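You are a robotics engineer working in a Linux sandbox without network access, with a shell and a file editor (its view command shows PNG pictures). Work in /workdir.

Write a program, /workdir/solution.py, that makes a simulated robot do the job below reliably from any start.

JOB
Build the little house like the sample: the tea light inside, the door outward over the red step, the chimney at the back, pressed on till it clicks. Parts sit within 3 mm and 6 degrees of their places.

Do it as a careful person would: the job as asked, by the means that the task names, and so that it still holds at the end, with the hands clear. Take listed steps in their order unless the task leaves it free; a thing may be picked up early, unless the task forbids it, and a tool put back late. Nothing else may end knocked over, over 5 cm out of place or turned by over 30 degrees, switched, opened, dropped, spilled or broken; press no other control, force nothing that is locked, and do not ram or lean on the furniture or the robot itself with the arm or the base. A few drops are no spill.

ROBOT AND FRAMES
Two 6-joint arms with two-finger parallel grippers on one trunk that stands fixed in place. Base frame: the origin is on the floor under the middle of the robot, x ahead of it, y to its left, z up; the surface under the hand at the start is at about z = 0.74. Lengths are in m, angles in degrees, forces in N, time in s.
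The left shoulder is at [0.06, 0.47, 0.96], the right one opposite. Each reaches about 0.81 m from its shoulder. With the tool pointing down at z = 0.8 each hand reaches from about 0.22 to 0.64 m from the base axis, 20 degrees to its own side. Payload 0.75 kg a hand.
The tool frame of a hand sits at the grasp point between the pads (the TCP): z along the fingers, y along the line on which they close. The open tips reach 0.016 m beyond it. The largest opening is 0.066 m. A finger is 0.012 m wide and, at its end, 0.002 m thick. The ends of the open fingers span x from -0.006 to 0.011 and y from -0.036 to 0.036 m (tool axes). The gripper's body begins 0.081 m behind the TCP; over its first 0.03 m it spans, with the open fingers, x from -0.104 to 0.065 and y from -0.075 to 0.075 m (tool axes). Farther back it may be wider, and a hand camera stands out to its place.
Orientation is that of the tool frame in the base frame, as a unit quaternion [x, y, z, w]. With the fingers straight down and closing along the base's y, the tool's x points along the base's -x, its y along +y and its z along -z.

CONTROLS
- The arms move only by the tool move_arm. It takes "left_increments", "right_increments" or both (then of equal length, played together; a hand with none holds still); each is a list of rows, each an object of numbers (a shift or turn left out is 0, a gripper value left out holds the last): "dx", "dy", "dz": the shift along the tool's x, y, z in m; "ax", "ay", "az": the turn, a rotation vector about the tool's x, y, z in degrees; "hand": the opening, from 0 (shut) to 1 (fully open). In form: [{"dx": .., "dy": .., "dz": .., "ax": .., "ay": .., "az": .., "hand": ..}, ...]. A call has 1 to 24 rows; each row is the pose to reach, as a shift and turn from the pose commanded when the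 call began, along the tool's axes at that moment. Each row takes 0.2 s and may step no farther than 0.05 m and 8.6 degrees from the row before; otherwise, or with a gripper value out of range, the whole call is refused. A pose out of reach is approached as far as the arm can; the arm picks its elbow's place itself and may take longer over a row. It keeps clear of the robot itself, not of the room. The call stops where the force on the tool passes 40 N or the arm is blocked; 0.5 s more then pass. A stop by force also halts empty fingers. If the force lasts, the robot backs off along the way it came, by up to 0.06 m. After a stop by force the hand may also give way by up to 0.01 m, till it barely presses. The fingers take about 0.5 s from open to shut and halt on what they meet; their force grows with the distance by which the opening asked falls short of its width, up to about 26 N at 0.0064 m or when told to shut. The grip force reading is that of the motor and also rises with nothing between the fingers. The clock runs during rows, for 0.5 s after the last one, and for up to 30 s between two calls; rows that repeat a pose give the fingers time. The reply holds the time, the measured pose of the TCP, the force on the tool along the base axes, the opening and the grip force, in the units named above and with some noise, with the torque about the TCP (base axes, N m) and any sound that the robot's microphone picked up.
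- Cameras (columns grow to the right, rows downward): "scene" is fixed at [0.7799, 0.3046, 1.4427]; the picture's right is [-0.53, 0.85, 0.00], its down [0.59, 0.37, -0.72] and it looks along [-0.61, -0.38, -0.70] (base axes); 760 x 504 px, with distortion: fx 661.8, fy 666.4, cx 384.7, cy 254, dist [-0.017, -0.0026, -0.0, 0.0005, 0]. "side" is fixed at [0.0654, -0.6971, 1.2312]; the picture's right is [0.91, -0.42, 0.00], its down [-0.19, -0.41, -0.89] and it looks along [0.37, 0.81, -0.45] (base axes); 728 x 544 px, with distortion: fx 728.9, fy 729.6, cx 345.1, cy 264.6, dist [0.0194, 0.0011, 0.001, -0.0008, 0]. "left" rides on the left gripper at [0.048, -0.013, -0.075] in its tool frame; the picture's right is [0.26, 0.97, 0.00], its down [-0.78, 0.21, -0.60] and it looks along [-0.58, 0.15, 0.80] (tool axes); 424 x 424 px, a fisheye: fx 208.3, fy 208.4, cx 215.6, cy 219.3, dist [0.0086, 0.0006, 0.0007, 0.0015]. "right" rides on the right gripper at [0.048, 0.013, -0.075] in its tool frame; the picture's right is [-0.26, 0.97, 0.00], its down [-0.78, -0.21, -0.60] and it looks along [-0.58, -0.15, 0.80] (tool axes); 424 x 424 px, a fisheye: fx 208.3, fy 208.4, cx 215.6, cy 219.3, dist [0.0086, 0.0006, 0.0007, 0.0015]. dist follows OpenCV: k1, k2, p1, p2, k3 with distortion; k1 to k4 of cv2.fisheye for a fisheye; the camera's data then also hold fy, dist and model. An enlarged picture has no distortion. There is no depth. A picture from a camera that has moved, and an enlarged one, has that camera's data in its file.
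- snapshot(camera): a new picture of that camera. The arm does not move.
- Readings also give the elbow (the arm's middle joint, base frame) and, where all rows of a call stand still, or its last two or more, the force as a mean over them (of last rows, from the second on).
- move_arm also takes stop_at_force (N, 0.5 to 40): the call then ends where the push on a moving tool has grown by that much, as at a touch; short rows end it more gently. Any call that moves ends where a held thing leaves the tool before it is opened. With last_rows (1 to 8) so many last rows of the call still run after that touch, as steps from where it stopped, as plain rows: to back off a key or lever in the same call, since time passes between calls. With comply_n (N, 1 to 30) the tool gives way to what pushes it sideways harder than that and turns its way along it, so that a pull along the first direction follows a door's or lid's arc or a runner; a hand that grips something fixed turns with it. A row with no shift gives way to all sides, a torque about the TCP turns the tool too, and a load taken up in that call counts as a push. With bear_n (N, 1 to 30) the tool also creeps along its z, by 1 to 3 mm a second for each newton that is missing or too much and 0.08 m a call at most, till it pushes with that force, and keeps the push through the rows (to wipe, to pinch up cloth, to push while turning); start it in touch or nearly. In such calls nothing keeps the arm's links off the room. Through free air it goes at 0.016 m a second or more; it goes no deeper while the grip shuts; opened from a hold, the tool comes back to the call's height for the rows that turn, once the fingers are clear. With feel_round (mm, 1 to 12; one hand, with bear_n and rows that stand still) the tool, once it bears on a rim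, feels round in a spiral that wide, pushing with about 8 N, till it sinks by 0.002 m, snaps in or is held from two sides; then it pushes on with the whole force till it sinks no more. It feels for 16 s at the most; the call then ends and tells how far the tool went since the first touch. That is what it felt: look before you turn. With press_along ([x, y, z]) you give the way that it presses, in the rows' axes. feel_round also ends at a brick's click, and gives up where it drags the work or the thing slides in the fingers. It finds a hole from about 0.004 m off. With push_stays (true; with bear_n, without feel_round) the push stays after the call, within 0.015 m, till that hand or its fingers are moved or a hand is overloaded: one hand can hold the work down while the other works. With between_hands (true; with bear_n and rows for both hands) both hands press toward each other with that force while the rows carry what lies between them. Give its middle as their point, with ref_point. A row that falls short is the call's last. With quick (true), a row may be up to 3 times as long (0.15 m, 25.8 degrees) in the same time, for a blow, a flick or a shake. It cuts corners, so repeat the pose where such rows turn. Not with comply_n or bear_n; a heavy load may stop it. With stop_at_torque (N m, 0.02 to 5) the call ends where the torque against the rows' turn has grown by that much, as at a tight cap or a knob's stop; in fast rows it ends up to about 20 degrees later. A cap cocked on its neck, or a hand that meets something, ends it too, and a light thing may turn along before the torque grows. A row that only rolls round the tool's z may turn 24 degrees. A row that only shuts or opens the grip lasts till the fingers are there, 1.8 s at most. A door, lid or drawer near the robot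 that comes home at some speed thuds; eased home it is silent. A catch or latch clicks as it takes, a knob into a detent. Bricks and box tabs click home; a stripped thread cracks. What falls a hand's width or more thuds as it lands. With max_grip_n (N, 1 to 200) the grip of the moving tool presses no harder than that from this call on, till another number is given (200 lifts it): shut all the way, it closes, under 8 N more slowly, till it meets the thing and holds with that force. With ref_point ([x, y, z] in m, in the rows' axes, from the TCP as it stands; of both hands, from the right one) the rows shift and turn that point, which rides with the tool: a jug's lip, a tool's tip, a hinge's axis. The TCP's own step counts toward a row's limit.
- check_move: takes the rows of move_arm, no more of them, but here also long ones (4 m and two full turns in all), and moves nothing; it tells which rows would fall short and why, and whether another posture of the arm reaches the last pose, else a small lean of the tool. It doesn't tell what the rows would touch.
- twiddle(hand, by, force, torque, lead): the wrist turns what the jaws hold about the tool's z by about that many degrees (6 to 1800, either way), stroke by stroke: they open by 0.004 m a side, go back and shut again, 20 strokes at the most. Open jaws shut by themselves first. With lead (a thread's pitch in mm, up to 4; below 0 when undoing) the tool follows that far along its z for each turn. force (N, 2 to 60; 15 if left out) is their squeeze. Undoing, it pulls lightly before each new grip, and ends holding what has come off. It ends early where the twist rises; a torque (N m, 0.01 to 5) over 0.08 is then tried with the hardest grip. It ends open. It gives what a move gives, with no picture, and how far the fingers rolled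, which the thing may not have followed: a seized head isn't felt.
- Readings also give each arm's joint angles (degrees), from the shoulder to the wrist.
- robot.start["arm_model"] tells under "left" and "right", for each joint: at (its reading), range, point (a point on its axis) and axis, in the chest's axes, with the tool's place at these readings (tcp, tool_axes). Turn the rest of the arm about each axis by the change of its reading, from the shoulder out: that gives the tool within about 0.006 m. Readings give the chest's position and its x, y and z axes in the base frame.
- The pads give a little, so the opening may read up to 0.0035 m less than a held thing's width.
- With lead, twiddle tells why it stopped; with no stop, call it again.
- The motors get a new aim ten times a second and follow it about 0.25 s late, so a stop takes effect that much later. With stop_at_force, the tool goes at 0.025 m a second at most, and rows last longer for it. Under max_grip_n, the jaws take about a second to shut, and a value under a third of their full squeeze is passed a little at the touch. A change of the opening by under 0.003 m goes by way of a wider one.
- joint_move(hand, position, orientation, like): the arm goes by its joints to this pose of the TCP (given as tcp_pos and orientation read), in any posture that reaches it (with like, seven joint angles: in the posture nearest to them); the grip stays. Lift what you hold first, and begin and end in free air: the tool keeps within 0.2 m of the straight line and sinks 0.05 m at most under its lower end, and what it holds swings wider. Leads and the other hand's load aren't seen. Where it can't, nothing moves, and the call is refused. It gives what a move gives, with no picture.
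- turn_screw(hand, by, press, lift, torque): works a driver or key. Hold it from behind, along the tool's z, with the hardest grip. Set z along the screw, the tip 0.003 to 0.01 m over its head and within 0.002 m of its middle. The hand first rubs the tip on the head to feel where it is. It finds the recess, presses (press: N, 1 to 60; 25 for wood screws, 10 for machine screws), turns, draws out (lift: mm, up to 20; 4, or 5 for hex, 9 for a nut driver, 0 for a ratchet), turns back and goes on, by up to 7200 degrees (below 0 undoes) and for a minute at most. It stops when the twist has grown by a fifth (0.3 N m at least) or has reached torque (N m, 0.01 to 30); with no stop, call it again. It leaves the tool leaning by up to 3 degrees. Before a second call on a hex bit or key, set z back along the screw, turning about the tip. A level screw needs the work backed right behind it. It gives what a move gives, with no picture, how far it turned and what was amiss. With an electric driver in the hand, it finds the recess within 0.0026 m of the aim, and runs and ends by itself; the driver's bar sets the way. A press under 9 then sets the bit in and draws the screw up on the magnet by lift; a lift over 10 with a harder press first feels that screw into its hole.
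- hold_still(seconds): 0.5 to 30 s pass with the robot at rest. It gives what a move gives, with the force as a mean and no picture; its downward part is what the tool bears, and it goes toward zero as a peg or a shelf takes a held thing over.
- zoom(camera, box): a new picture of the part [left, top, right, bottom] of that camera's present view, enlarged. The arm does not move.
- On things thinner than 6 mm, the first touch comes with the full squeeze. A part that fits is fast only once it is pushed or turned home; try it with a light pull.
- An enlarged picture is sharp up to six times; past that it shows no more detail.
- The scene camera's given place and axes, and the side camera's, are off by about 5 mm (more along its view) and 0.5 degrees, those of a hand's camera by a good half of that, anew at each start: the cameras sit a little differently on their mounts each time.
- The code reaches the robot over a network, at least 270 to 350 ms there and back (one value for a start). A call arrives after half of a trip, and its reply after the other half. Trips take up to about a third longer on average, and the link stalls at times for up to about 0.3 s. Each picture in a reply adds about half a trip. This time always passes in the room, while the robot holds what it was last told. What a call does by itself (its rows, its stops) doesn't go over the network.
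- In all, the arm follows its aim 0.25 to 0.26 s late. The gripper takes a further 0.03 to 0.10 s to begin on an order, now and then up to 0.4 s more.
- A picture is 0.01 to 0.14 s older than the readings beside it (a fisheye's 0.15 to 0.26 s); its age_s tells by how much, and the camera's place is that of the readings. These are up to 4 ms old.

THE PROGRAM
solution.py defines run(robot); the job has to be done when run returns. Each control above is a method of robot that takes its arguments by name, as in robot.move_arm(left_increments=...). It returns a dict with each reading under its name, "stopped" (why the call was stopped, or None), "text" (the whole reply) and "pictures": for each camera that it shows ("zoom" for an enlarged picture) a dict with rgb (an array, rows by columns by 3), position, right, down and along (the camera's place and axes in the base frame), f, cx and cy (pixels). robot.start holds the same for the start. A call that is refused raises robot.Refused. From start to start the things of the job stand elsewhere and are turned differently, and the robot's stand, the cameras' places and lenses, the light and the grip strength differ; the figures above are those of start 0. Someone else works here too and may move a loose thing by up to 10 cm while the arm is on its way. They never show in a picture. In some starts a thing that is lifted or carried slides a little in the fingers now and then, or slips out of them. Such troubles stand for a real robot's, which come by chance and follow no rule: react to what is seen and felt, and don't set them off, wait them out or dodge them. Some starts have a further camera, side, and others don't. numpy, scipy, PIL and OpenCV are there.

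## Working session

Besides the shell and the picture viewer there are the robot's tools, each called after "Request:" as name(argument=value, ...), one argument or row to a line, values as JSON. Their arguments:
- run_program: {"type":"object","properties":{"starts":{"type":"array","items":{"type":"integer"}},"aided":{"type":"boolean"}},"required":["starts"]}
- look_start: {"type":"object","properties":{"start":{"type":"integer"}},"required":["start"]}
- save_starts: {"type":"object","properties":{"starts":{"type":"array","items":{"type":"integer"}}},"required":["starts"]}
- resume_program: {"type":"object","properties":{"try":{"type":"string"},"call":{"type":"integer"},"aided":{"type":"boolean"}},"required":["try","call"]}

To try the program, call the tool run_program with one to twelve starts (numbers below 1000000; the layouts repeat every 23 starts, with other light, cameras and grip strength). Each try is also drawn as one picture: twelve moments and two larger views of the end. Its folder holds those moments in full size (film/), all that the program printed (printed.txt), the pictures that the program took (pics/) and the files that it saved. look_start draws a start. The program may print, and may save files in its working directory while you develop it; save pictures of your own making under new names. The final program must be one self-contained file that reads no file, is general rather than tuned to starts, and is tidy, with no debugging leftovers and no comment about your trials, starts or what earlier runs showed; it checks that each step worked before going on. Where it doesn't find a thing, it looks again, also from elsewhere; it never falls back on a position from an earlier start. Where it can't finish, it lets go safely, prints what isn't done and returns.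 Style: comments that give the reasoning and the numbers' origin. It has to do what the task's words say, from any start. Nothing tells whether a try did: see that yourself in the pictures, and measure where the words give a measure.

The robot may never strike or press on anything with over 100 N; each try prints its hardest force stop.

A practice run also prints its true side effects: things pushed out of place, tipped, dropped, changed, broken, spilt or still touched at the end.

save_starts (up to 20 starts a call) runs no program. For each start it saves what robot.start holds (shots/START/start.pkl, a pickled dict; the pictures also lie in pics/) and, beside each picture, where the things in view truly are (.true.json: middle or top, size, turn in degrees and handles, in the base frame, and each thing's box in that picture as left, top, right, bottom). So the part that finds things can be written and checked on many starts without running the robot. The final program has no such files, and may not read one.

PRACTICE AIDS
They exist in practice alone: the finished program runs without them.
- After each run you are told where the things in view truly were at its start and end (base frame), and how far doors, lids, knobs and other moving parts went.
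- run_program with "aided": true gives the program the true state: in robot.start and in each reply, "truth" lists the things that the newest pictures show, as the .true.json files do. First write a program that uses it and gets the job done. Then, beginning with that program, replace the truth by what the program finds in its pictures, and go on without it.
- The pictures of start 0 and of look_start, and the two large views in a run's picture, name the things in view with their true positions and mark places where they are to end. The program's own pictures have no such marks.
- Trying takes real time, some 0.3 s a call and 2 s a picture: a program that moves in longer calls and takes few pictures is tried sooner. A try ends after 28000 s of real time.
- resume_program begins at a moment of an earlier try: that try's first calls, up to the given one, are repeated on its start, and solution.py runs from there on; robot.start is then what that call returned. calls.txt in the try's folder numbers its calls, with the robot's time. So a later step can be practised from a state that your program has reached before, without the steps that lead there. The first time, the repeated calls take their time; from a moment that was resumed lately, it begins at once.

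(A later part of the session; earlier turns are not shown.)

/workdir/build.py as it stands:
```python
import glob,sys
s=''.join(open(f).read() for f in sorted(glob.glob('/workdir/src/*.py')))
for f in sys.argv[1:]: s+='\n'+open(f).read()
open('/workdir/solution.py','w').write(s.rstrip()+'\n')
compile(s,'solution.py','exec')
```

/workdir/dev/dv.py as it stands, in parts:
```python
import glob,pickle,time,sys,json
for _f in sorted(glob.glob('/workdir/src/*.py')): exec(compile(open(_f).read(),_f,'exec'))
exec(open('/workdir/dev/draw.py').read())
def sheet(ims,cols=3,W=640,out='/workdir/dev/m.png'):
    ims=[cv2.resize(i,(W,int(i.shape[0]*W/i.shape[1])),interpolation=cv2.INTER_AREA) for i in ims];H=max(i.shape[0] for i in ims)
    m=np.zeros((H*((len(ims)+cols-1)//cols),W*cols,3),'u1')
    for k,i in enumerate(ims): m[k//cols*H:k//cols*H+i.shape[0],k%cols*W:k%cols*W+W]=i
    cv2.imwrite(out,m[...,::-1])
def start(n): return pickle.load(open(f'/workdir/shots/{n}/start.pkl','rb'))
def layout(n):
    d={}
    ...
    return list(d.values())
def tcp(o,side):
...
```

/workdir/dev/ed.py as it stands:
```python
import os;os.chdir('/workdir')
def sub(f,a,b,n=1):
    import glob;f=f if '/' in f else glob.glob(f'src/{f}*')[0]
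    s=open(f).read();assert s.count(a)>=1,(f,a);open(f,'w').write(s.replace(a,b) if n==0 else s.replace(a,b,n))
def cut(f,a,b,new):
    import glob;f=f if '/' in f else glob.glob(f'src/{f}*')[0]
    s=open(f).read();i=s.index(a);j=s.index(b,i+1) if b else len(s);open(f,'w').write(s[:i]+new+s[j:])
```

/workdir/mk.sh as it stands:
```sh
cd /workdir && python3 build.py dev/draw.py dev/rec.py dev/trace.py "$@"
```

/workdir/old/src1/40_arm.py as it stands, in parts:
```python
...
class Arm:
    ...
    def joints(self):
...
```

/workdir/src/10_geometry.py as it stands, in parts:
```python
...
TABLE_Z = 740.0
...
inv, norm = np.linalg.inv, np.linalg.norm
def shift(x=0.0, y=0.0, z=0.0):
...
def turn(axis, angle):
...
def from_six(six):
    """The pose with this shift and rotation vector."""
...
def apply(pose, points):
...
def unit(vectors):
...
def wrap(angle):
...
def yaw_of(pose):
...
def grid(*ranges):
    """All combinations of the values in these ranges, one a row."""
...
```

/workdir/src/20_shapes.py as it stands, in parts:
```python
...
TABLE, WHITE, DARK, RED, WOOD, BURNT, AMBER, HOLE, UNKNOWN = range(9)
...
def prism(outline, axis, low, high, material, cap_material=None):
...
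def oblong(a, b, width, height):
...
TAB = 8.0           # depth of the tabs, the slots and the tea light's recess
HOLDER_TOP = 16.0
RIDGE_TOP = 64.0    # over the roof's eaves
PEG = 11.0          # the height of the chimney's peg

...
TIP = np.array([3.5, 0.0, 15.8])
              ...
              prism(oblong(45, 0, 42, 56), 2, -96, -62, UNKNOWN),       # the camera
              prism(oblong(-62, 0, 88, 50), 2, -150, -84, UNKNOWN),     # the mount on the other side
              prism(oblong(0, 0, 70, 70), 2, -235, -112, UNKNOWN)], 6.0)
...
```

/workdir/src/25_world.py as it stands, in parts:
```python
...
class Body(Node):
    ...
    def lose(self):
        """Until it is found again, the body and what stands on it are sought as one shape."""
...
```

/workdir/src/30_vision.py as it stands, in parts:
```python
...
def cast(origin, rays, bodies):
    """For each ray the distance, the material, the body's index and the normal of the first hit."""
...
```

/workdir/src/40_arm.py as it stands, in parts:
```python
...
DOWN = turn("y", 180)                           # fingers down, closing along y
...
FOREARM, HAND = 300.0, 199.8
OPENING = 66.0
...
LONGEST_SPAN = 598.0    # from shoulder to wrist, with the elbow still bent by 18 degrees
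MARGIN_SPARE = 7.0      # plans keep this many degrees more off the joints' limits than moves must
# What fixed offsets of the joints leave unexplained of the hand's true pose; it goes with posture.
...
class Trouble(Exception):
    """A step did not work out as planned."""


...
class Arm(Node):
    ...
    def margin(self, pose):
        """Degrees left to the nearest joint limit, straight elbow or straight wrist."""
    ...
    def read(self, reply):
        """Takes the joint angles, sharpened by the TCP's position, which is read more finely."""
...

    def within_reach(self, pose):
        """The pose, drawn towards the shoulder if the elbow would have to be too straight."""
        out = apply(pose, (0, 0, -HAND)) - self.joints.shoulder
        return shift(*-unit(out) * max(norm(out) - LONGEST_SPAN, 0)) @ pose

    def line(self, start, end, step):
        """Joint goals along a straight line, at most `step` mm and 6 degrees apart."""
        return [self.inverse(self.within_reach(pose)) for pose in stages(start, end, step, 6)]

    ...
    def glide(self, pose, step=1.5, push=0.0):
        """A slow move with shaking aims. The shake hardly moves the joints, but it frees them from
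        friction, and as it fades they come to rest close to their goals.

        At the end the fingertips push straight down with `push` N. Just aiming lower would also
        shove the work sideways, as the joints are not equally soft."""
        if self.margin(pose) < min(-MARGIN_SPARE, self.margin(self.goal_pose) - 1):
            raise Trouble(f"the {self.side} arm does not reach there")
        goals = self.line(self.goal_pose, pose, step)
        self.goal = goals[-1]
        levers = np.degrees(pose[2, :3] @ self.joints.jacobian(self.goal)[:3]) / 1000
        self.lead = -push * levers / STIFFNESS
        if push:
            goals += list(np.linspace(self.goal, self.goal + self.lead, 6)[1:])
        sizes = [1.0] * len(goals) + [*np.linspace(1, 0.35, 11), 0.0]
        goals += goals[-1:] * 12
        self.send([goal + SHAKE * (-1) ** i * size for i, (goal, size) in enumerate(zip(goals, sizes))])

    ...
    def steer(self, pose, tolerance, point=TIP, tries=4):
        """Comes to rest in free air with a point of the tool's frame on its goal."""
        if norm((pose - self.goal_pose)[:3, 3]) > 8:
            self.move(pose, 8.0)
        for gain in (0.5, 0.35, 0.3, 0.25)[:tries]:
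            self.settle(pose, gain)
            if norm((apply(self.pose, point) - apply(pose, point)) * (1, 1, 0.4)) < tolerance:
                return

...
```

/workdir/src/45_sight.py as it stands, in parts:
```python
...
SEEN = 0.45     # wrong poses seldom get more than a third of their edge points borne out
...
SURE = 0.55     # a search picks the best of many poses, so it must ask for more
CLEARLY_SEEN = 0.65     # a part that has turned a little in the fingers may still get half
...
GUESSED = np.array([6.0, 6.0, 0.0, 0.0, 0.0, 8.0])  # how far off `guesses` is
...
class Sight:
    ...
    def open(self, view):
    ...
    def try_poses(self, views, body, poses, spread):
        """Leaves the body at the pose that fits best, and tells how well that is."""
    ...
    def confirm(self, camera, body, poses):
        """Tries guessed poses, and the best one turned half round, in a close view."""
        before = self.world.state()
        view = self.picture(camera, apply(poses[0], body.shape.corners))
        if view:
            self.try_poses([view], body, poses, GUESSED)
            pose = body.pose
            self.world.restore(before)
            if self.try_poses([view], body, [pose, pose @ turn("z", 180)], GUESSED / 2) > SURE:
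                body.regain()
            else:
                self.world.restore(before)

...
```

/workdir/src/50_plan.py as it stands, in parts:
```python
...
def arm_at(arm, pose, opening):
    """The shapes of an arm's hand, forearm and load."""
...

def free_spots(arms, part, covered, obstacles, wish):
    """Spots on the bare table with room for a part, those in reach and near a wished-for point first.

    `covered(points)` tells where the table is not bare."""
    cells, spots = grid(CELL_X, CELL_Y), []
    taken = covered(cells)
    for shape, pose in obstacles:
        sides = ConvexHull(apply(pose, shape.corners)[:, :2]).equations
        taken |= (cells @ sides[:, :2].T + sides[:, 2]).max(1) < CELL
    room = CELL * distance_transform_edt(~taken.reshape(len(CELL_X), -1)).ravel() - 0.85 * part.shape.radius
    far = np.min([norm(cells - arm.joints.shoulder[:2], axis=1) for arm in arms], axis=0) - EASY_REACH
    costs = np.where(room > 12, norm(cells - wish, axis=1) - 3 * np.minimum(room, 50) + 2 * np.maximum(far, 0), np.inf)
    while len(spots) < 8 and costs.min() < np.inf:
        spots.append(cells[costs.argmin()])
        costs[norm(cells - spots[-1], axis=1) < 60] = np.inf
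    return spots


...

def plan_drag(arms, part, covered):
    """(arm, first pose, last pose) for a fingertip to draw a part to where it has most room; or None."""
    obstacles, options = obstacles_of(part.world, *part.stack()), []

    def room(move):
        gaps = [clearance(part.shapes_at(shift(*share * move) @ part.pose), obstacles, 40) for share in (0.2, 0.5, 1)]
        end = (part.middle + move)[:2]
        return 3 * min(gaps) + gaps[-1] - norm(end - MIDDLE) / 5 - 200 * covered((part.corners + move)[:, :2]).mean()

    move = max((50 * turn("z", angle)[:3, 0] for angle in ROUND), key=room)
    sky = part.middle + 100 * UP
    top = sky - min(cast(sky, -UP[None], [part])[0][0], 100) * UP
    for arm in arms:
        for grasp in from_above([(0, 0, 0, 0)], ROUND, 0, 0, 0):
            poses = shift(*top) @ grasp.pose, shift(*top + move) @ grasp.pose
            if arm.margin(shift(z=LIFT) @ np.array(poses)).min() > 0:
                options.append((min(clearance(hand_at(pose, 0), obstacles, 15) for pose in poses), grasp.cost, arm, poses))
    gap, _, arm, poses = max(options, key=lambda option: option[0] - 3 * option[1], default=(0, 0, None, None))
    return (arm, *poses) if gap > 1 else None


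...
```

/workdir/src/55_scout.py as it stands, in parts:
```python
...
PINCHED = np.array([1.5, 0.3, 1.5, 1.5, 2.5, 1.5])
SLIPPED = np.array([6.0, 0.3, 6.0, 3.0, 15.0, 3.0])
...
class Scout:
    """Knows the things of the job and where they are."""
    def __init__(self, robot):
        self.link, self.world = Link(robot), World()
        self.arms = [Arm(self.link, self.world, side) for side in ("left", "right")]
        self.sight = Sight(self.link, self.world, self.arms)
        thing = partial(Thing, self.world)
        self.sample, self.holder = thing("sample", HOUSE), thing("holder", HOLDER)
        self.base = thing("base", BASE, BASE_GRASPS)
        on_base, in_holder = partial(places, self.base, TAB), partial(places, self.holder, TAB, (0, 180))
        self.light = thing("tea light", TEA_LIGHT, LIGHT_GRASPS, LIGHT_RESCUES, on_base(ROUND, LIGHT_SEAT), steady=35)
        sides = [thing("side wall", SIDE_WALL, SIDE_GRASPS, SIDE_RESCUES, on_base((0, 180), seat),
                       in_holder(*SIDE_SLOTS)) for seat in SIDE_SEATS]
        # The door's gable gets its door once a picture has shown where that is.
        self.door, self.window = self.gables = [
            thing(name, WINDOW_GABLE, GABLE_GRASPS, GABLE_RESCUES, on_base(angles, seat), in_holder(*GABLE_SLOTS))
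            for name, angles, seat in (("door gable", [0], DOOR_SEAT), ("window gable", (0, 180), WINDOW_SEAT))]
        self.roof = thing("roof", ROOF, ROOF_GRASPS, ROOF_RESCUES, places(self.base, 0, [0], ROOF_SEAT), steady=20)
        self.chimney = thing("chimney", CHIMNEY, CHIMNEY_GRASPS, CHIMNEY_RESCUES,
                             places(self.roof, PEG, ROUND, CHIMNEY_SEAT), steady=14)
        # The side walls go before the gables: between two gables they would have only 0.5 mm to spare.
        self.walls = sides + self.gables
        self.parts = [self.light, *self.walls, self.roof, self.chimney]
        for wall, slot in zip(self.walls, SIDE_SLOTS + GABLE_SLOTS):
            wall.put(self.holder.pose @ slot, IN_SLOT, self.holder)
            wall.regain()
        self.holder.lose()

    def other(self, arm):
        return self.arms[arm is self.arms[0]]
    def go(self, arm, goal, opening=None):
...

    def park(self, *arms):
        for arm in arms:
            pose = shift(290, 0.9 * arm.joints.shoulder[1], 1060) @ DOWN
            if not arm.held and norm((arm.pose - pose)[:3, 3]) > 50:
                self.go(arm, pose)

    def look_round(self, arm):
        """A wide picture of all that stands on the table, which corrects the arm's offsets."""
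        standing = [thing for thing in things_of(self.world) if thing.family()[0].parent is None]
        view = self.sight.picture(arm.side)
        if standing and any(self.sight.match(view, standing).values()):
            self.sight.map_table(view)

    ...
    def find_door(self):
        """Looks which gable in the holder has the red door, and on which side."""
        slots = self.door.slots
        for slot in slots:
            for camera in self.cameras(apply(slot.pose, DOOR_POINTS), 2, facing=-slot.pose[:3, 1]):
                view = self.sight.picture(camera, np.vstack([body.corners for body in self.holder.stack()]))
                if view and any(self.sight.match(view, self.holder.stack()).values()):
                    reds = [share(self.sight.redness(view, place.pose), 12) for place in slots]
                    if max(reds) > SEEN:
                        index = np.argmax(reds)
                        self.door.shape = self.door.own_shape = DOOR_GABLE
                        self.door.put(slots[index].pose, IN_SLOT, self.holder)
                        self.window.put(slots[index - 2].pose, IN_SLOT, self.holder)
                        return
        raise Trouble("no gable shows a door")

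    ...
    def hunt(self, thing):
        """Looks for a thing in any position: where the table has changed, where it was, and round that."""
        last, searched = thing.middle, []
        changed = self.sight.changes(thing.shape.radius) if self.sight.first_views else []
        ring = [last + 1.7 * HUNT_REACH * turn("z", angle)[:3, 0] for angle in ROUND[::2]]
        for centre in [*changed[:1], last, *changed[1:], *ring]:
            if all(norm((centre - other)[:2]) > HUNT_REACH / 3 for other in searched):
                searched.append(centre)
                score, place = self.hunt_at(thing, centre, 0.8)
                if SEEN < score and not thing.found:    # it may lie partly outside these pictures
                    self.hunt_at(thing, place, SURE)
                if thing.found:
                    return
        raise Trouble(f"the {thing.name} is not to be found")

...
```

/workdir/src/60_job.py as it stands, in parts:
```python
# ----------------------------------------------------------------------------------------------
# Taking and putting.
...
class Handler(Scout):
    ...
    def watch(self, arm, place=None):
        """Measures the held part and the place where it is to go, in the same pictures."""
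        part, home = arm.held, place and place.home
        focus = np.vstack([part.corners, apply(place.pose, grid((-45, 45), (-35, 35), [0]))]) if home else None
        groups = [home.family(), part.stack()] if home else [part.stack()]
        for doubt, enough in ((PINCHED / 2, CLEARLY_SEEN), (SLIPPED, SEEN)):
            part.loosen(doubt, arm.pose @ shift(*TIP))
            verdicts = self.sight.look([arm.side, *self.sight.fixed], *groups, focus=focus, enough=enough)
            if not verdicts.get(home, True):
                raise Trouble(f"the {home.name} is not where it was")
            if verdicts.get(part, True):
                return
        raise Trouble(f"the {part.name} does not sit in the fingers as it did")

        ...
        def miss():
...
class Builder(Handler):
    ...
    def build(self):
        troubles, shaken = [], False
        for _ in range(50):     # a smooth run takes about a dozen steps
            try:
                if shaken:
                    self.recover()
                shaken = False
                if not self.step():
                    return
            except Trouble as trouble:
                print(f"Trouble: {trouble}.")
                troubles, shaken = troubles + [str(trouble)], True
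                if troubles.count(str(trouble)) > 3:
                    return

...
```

View /workdir/dev/m.png

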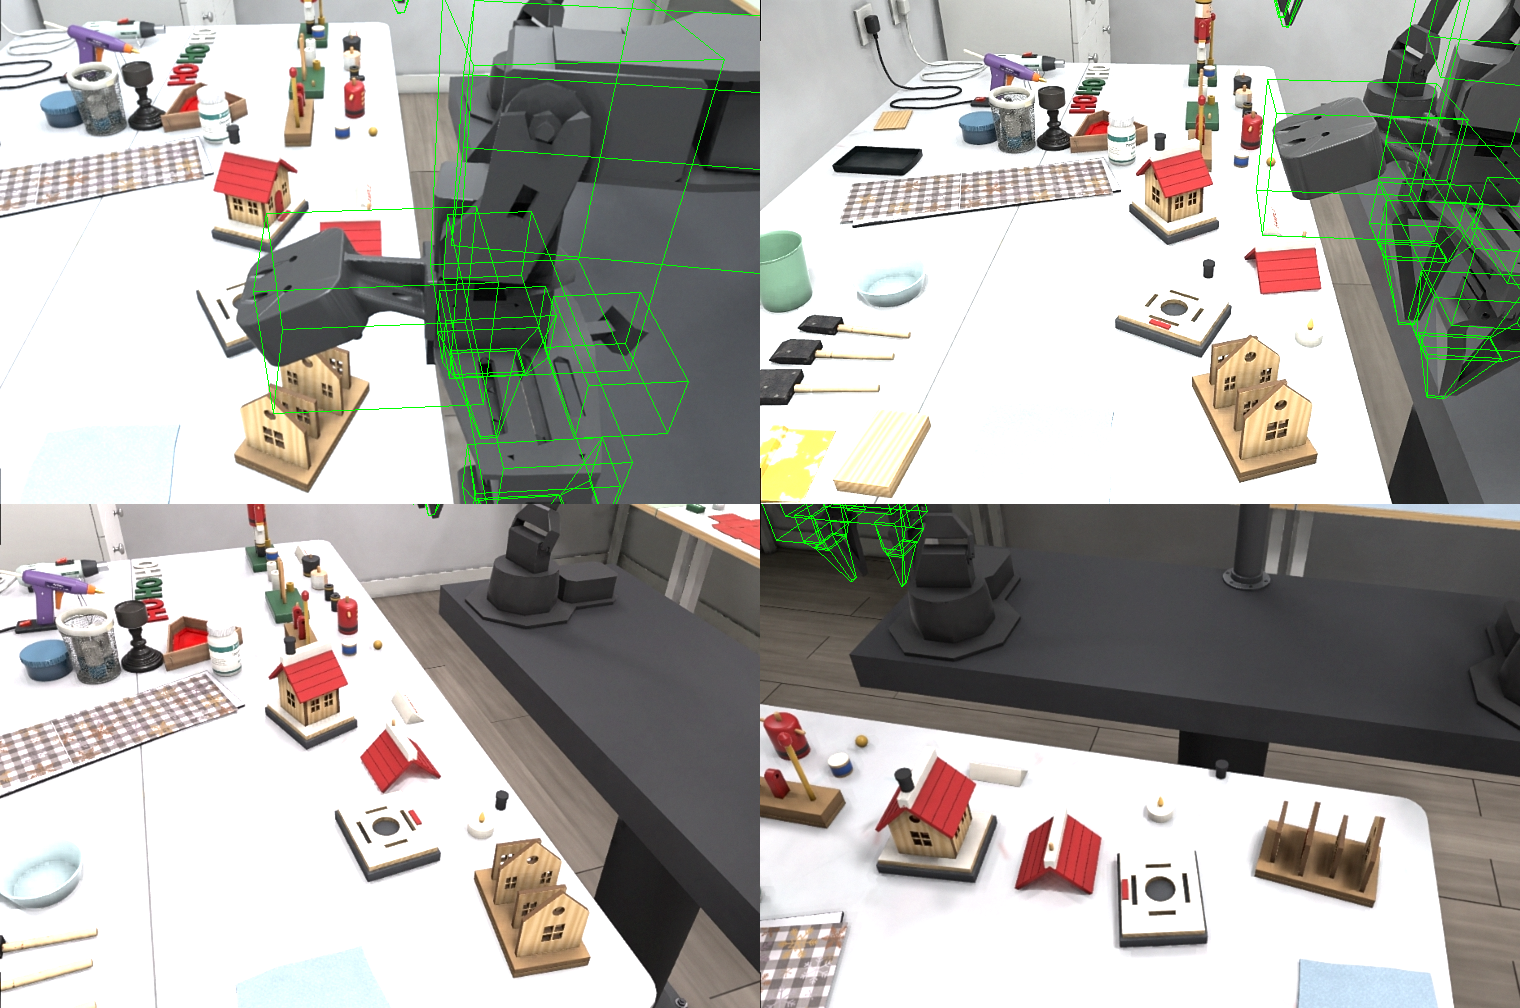

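```bash
cd /workdir; cat > /tmp/t.py <<'E'
import pickle,numpy as np,re
for r,name in (('8','door'),('9','roof'),('12','chimney'),('7','side wall')):
    l=pickle.load(open(f'/workdir/runs/021_start{r}/log.pkl','rb'))
    inj=[x for x in open(f'/workdir/runs/021_start{r}/trace.txt') if 'INJECT' in x and name in x]
    print(r,' '.join(inj[0].split()) if inj else None)
    c=int(inj[0].split()[0]);last=None
    card=[t['centre'] for _,_,o in l for t in o.get('truth',[]) if 'card' in t['name'] or 'sign' in t['name']][:1];print(' card',card)
    n=0
    for i in range(c-2,len(l)):
        t=[((np.array(t['centre'])*1000).round(-1).astype(int).tolist(),t['tilt']//10*10) for t in l[i][2].get('truth',[]) if name in t['name']]
        if t and t!=last and n<8: print('  ',i,t);last=t;n+=1
E
python3 /tmp/t.py
```

```text
8 297 670 INJECT door gable 5 41 [365. 166. 889.]
 card [[0.299, -0.265, 0.752]]
   295 [([370, 170, 820], 0)]
   297 [([370, 170, 890], 0)]
   298 [([210, 200, 770], 140)]
   299 [([110, 220, 40], 60)]
   311 [([110, 230, 40], 60)]
   500 [([120, 230, 40], 60)]
9 389 874 INJECT roof 32 42 [401. -24. 937.]
 card [[0.399, -0.315, 0.752]]
   387 [([380, -180, 800], 0)]
   388 [([400, -80, 940], 0)]
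   389 [([400, -30, 940], 0)]
   390 [([130, -100, 320], 60)]
   391 [([760, -700, 20], 120)]
12 439 942 INJECT chimney 21 25 [379. -12. 936.]
 card [[0.349, -0.315, 0.752]]
   437 [([300, -150, 770], 0)]
   439 [([380, -10, 940], 0)]
   440 [([270, -260, 770], 160)]
   441 [([260, -260, 10], 80)]
7 161 351 INJECT side wall 12 23 [409. -11. 874.]
 card [[0.349, -0.315, 0.752]]
   159 [([370, 180, 780], 0), ([360, 100, 800], 0)]
   161 [([370, 180, 780], 0), ([410, -10, 870], 0)]
   162 [([370, 180, 780], 0), ([260, 50, 50], 120)]
   163 [([370, 180, 780], 0), ([270, 120, 0], 90)]
   197 [([370, 180, 780], 0)]
   208 [([370, 180, 780], 0), ([270, 120, 0], 90)]
   221 [([370, 180, 780], 0)]
   239 [([370, 180, 780], 0), ([270, 120, 0], 90)]
```

```bash
cd /workdir; cp -r src old/src_v3; python3 - <<'E'
exec(open('dev/ed.py').read())
cut('40','    def within_reach','    def line','''    def overreach(self, pose):
        """How far, and which way, the wrist would be beyond the arm's reach at this pose."""
        out = apply(pose, (0, 0, -HAND)) - self.joints.shoulder
        return unit(out) * max(norm(out) - LONGEST_SPAN, 0)

    def within_reach(self, pose):
        """The pose, unless it is too far. Then the hand leans by up to 3 degrees about the foot of
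        what it holds, which the slots' play allows, and for the rest it comes nearer."""
        foot = apply(pose, self.held.local[:3, 3] if self.held else TIP)
        lever = apply(pose, (0, 0, -HAND)) - foot
        lean = np.clip(np.degrees(np.cross(self.overreach(pose), lever) / (lever @ lever)), -3, 3)
        pose = from_six(np.r_[foot, lean]) @ shift(*-foot) @ pose
        return shift(*-self.overreach(pose)) @ pose

''')
sub('40','''        if self.margin(pose) < min(-MARGIN_SPARE, self.margin(self.goal_pose) - 1):
            raise Trouble(f"the {self.side} arm does not reach there")
''','')
sub('40','''        if norm((pose - self.goal_pose)[:3, 3]) > 8:
''','''        if norm(self.overreach(pose)) > 14 or self.margin(self.within_reach(pose)) < -MARGIN_SPARE:
            raise Trouble(f"the {self.side} arm does not reach there")
        if norm((pose - self.goal_pose)[:3, 3]) > 8:
''')
sub('40','MARGIN_SPARE = 7.0 ','MARGIN_SPARE = 11.0')
sub('60','''                            return
                    break
''','''                            return
                    if miss()[2] < depth / 2:   # the fingertips rest on the plate; it will drop the rest
                        return
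                    break
''')
sub('60','''        for doubt, enough in ((PINCHED / 2, CLEARLY_SEEN), (SLIPPED, SEEN)):
''','''        clearly = SURE if part is self.light else CLEARLY_SEEN      # the hand shades its white top
        for doubt, enough in ((PINCHED / 2, clearly), (SLIPPED, SEEN)):
''')
sub('20','prism(oblong(-62, 0, 88, 50), 2, -150, -84, UNKNOWN),     #','prism(oblong(-67, 0, 98, 50), 2, -150, -84, UNKNOWN),     #')
cut('50','def plan_drag','# -------','')
sub('50','''def free_spots(''','''def parking_pose(arm, eyes):
    """A pose high at the arm's own side, where it hides as little as it can from cameras at `eyes`."""
    work = grid(range(270, 580, 25), range(-300, 230, 25), [TABLE_Z + 20])
    poses = [shift(x, y * arm.joints.shoulder[1], 1060) @ turn("z", yaw) @ DOWN
             for x, y, yaw in grid((290, 240), (0.9, 1.1, 0.75), (0, -70, 70))]

    def hidden(pose):
        return sum(np.isfinite(cast(eye, unit(work - eye), arm_at(arm, pose, OPENING))[0]).sum() for eye in eyes)

    return min((pose for pose in poses if arm.margin(pose) > 0), key=hidden)


def free_spots(''')
cut('55','    def park(','    def look_round','''    def park(self, *arms):
        for arm in arms:
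            if not arm.held and norm((arm.pose - self.parking[arm])[:3, 3]) > 50:
                self.go(arm, self.parking[arm])

''')
sub('55','''        thing = partial(Thing''','''        eyes = [self.sight.mounts[camera].pose[:3, 3] for camera in self.sight.fixed]
        self.parking = {arm: parking_pose(arm, eyes) for arm in self.arms}
        thing = partial(Thing''')
sub('45','''        """Tries guessed poses, and the best one turned half round, in a close view."""''','''        """Tries guessed poses in a close view, and then the best one turned half round. The holder
        looks most alike when it is also shifted by one slot."""''')
sub('45','''            if self.try_poses([view], body, [pose, pose @ turn("z", 180)], GUESSED / 2) > SURE:''','''            twins = [pose @ shift(x) @ turn("z", 180) for x in (0, -SLOT_PITCH, SLOT_PITCH)]
            if self.try_poses([view], body, [pose, *twins], GUESSED / 2) > SURE:''')
sub('20','HOLDER_TOP = 16.0\n','HOLDER_TOP = 16.0\nSLOT_PITCH = 38.0   # from one of the holder\'s slots to the next\n')
sub('55','''        raise Trouble("no gable shows a door")''','''        self.holder.lose()
        self.holder.upset = True    # so that it is sought with all cameras
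        raise Trouble("no gable shows a door")''')
sub('60','''                if troubles.count(str(trouble)) > 3:''','''                if troubles.count(str(trouble)) > trouble.patience:''')
sub('40','''    """A step did not work out as planned."""
''','''    """A step did not work out as planned. The job is given up if that recurs more often than `patience`."""
    patience = 3


class Missing(Trouble):
    """A thing was not found, although it was sought all round."""
    patience = 1
''')
sub('55','raise Trouble(f"the {thing.name} is not to be found")','raise Missing(f"the {thing.name} is not to be found")')
E
cat > /tmp/t.py <<'E'
exec(open('/workdir/dev/dv.py').read())
class R: pass
for n in range(40):
    r=R();r.start=start(n);s=Scout(r);work = grid(range(270, 580, 25), range(-300, 230, 25), [TABLE_Z + 20])
    o=[]
    for a in s.arms:
        p=s.parking[a];h=[int(np.isfinite(cast(e,unit(work-e),arm_at(a,p,66))[0]).sum()) for e in [s.sight.mounts[c].pose[:3,3] for c in s.sight.fixed]]
        if p[0,3]!=290 or abs(p[1,3])!=423 or sum(h) or abs(wrap(yaw_of(p)+180))>1: o.append((a.side,p[:2,3].round().tolist(),round(wrap(yaw_of(p)+180)),h))
    if o: print(n,o)
print([(j['range']) for j in r.start['arm_model']['left']['joints']] if 'joints' in r.start['arm_model']['left'] else list(r.start['arm_model']['left']))
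E
python3 /tmp/t.py; sh mk.sh
```

```text
3 [('right', [290.0, -352.0], -70, [0, 103])]
10 [('right', [240.0, -423.0], -70, [0, 0])]
11 [('right', [240.0, -352.0], 70, [0, 131])]
13 [('left', [240.0, 423.0], -70, [0, 0])]
14 [('left', [290.0, 423.0], -70, [0, 0])]
15 [('right', [290.0, -517.0], 0, [2, 0])]
16 [('left', [290.0, 352.0], 70, [0, 36])]
17 [('left', [240.0, 517.0], 0, [80, 0])]
20 [('right', [240.0, -517.0], 0, [0, 39])]
21 [('right', [240.0, -517.0], 0, [0, 101])]
24 [('right', [290.0, -352.0], 0, [0, 4])]
25 [('right', [240.0, -423.0], -70, [0, 0])]
26 [('left', [290.0, 352.0], 0, [0, 0])]
34 [('right', [290.0, -352.0], 70, [0, 41])]
37 [('left', [290.0, 423.0], -70, [0, 0])]
['at', 'range', 'point', 'axis', 'slides', 'tcp', 'tool_axes']
```

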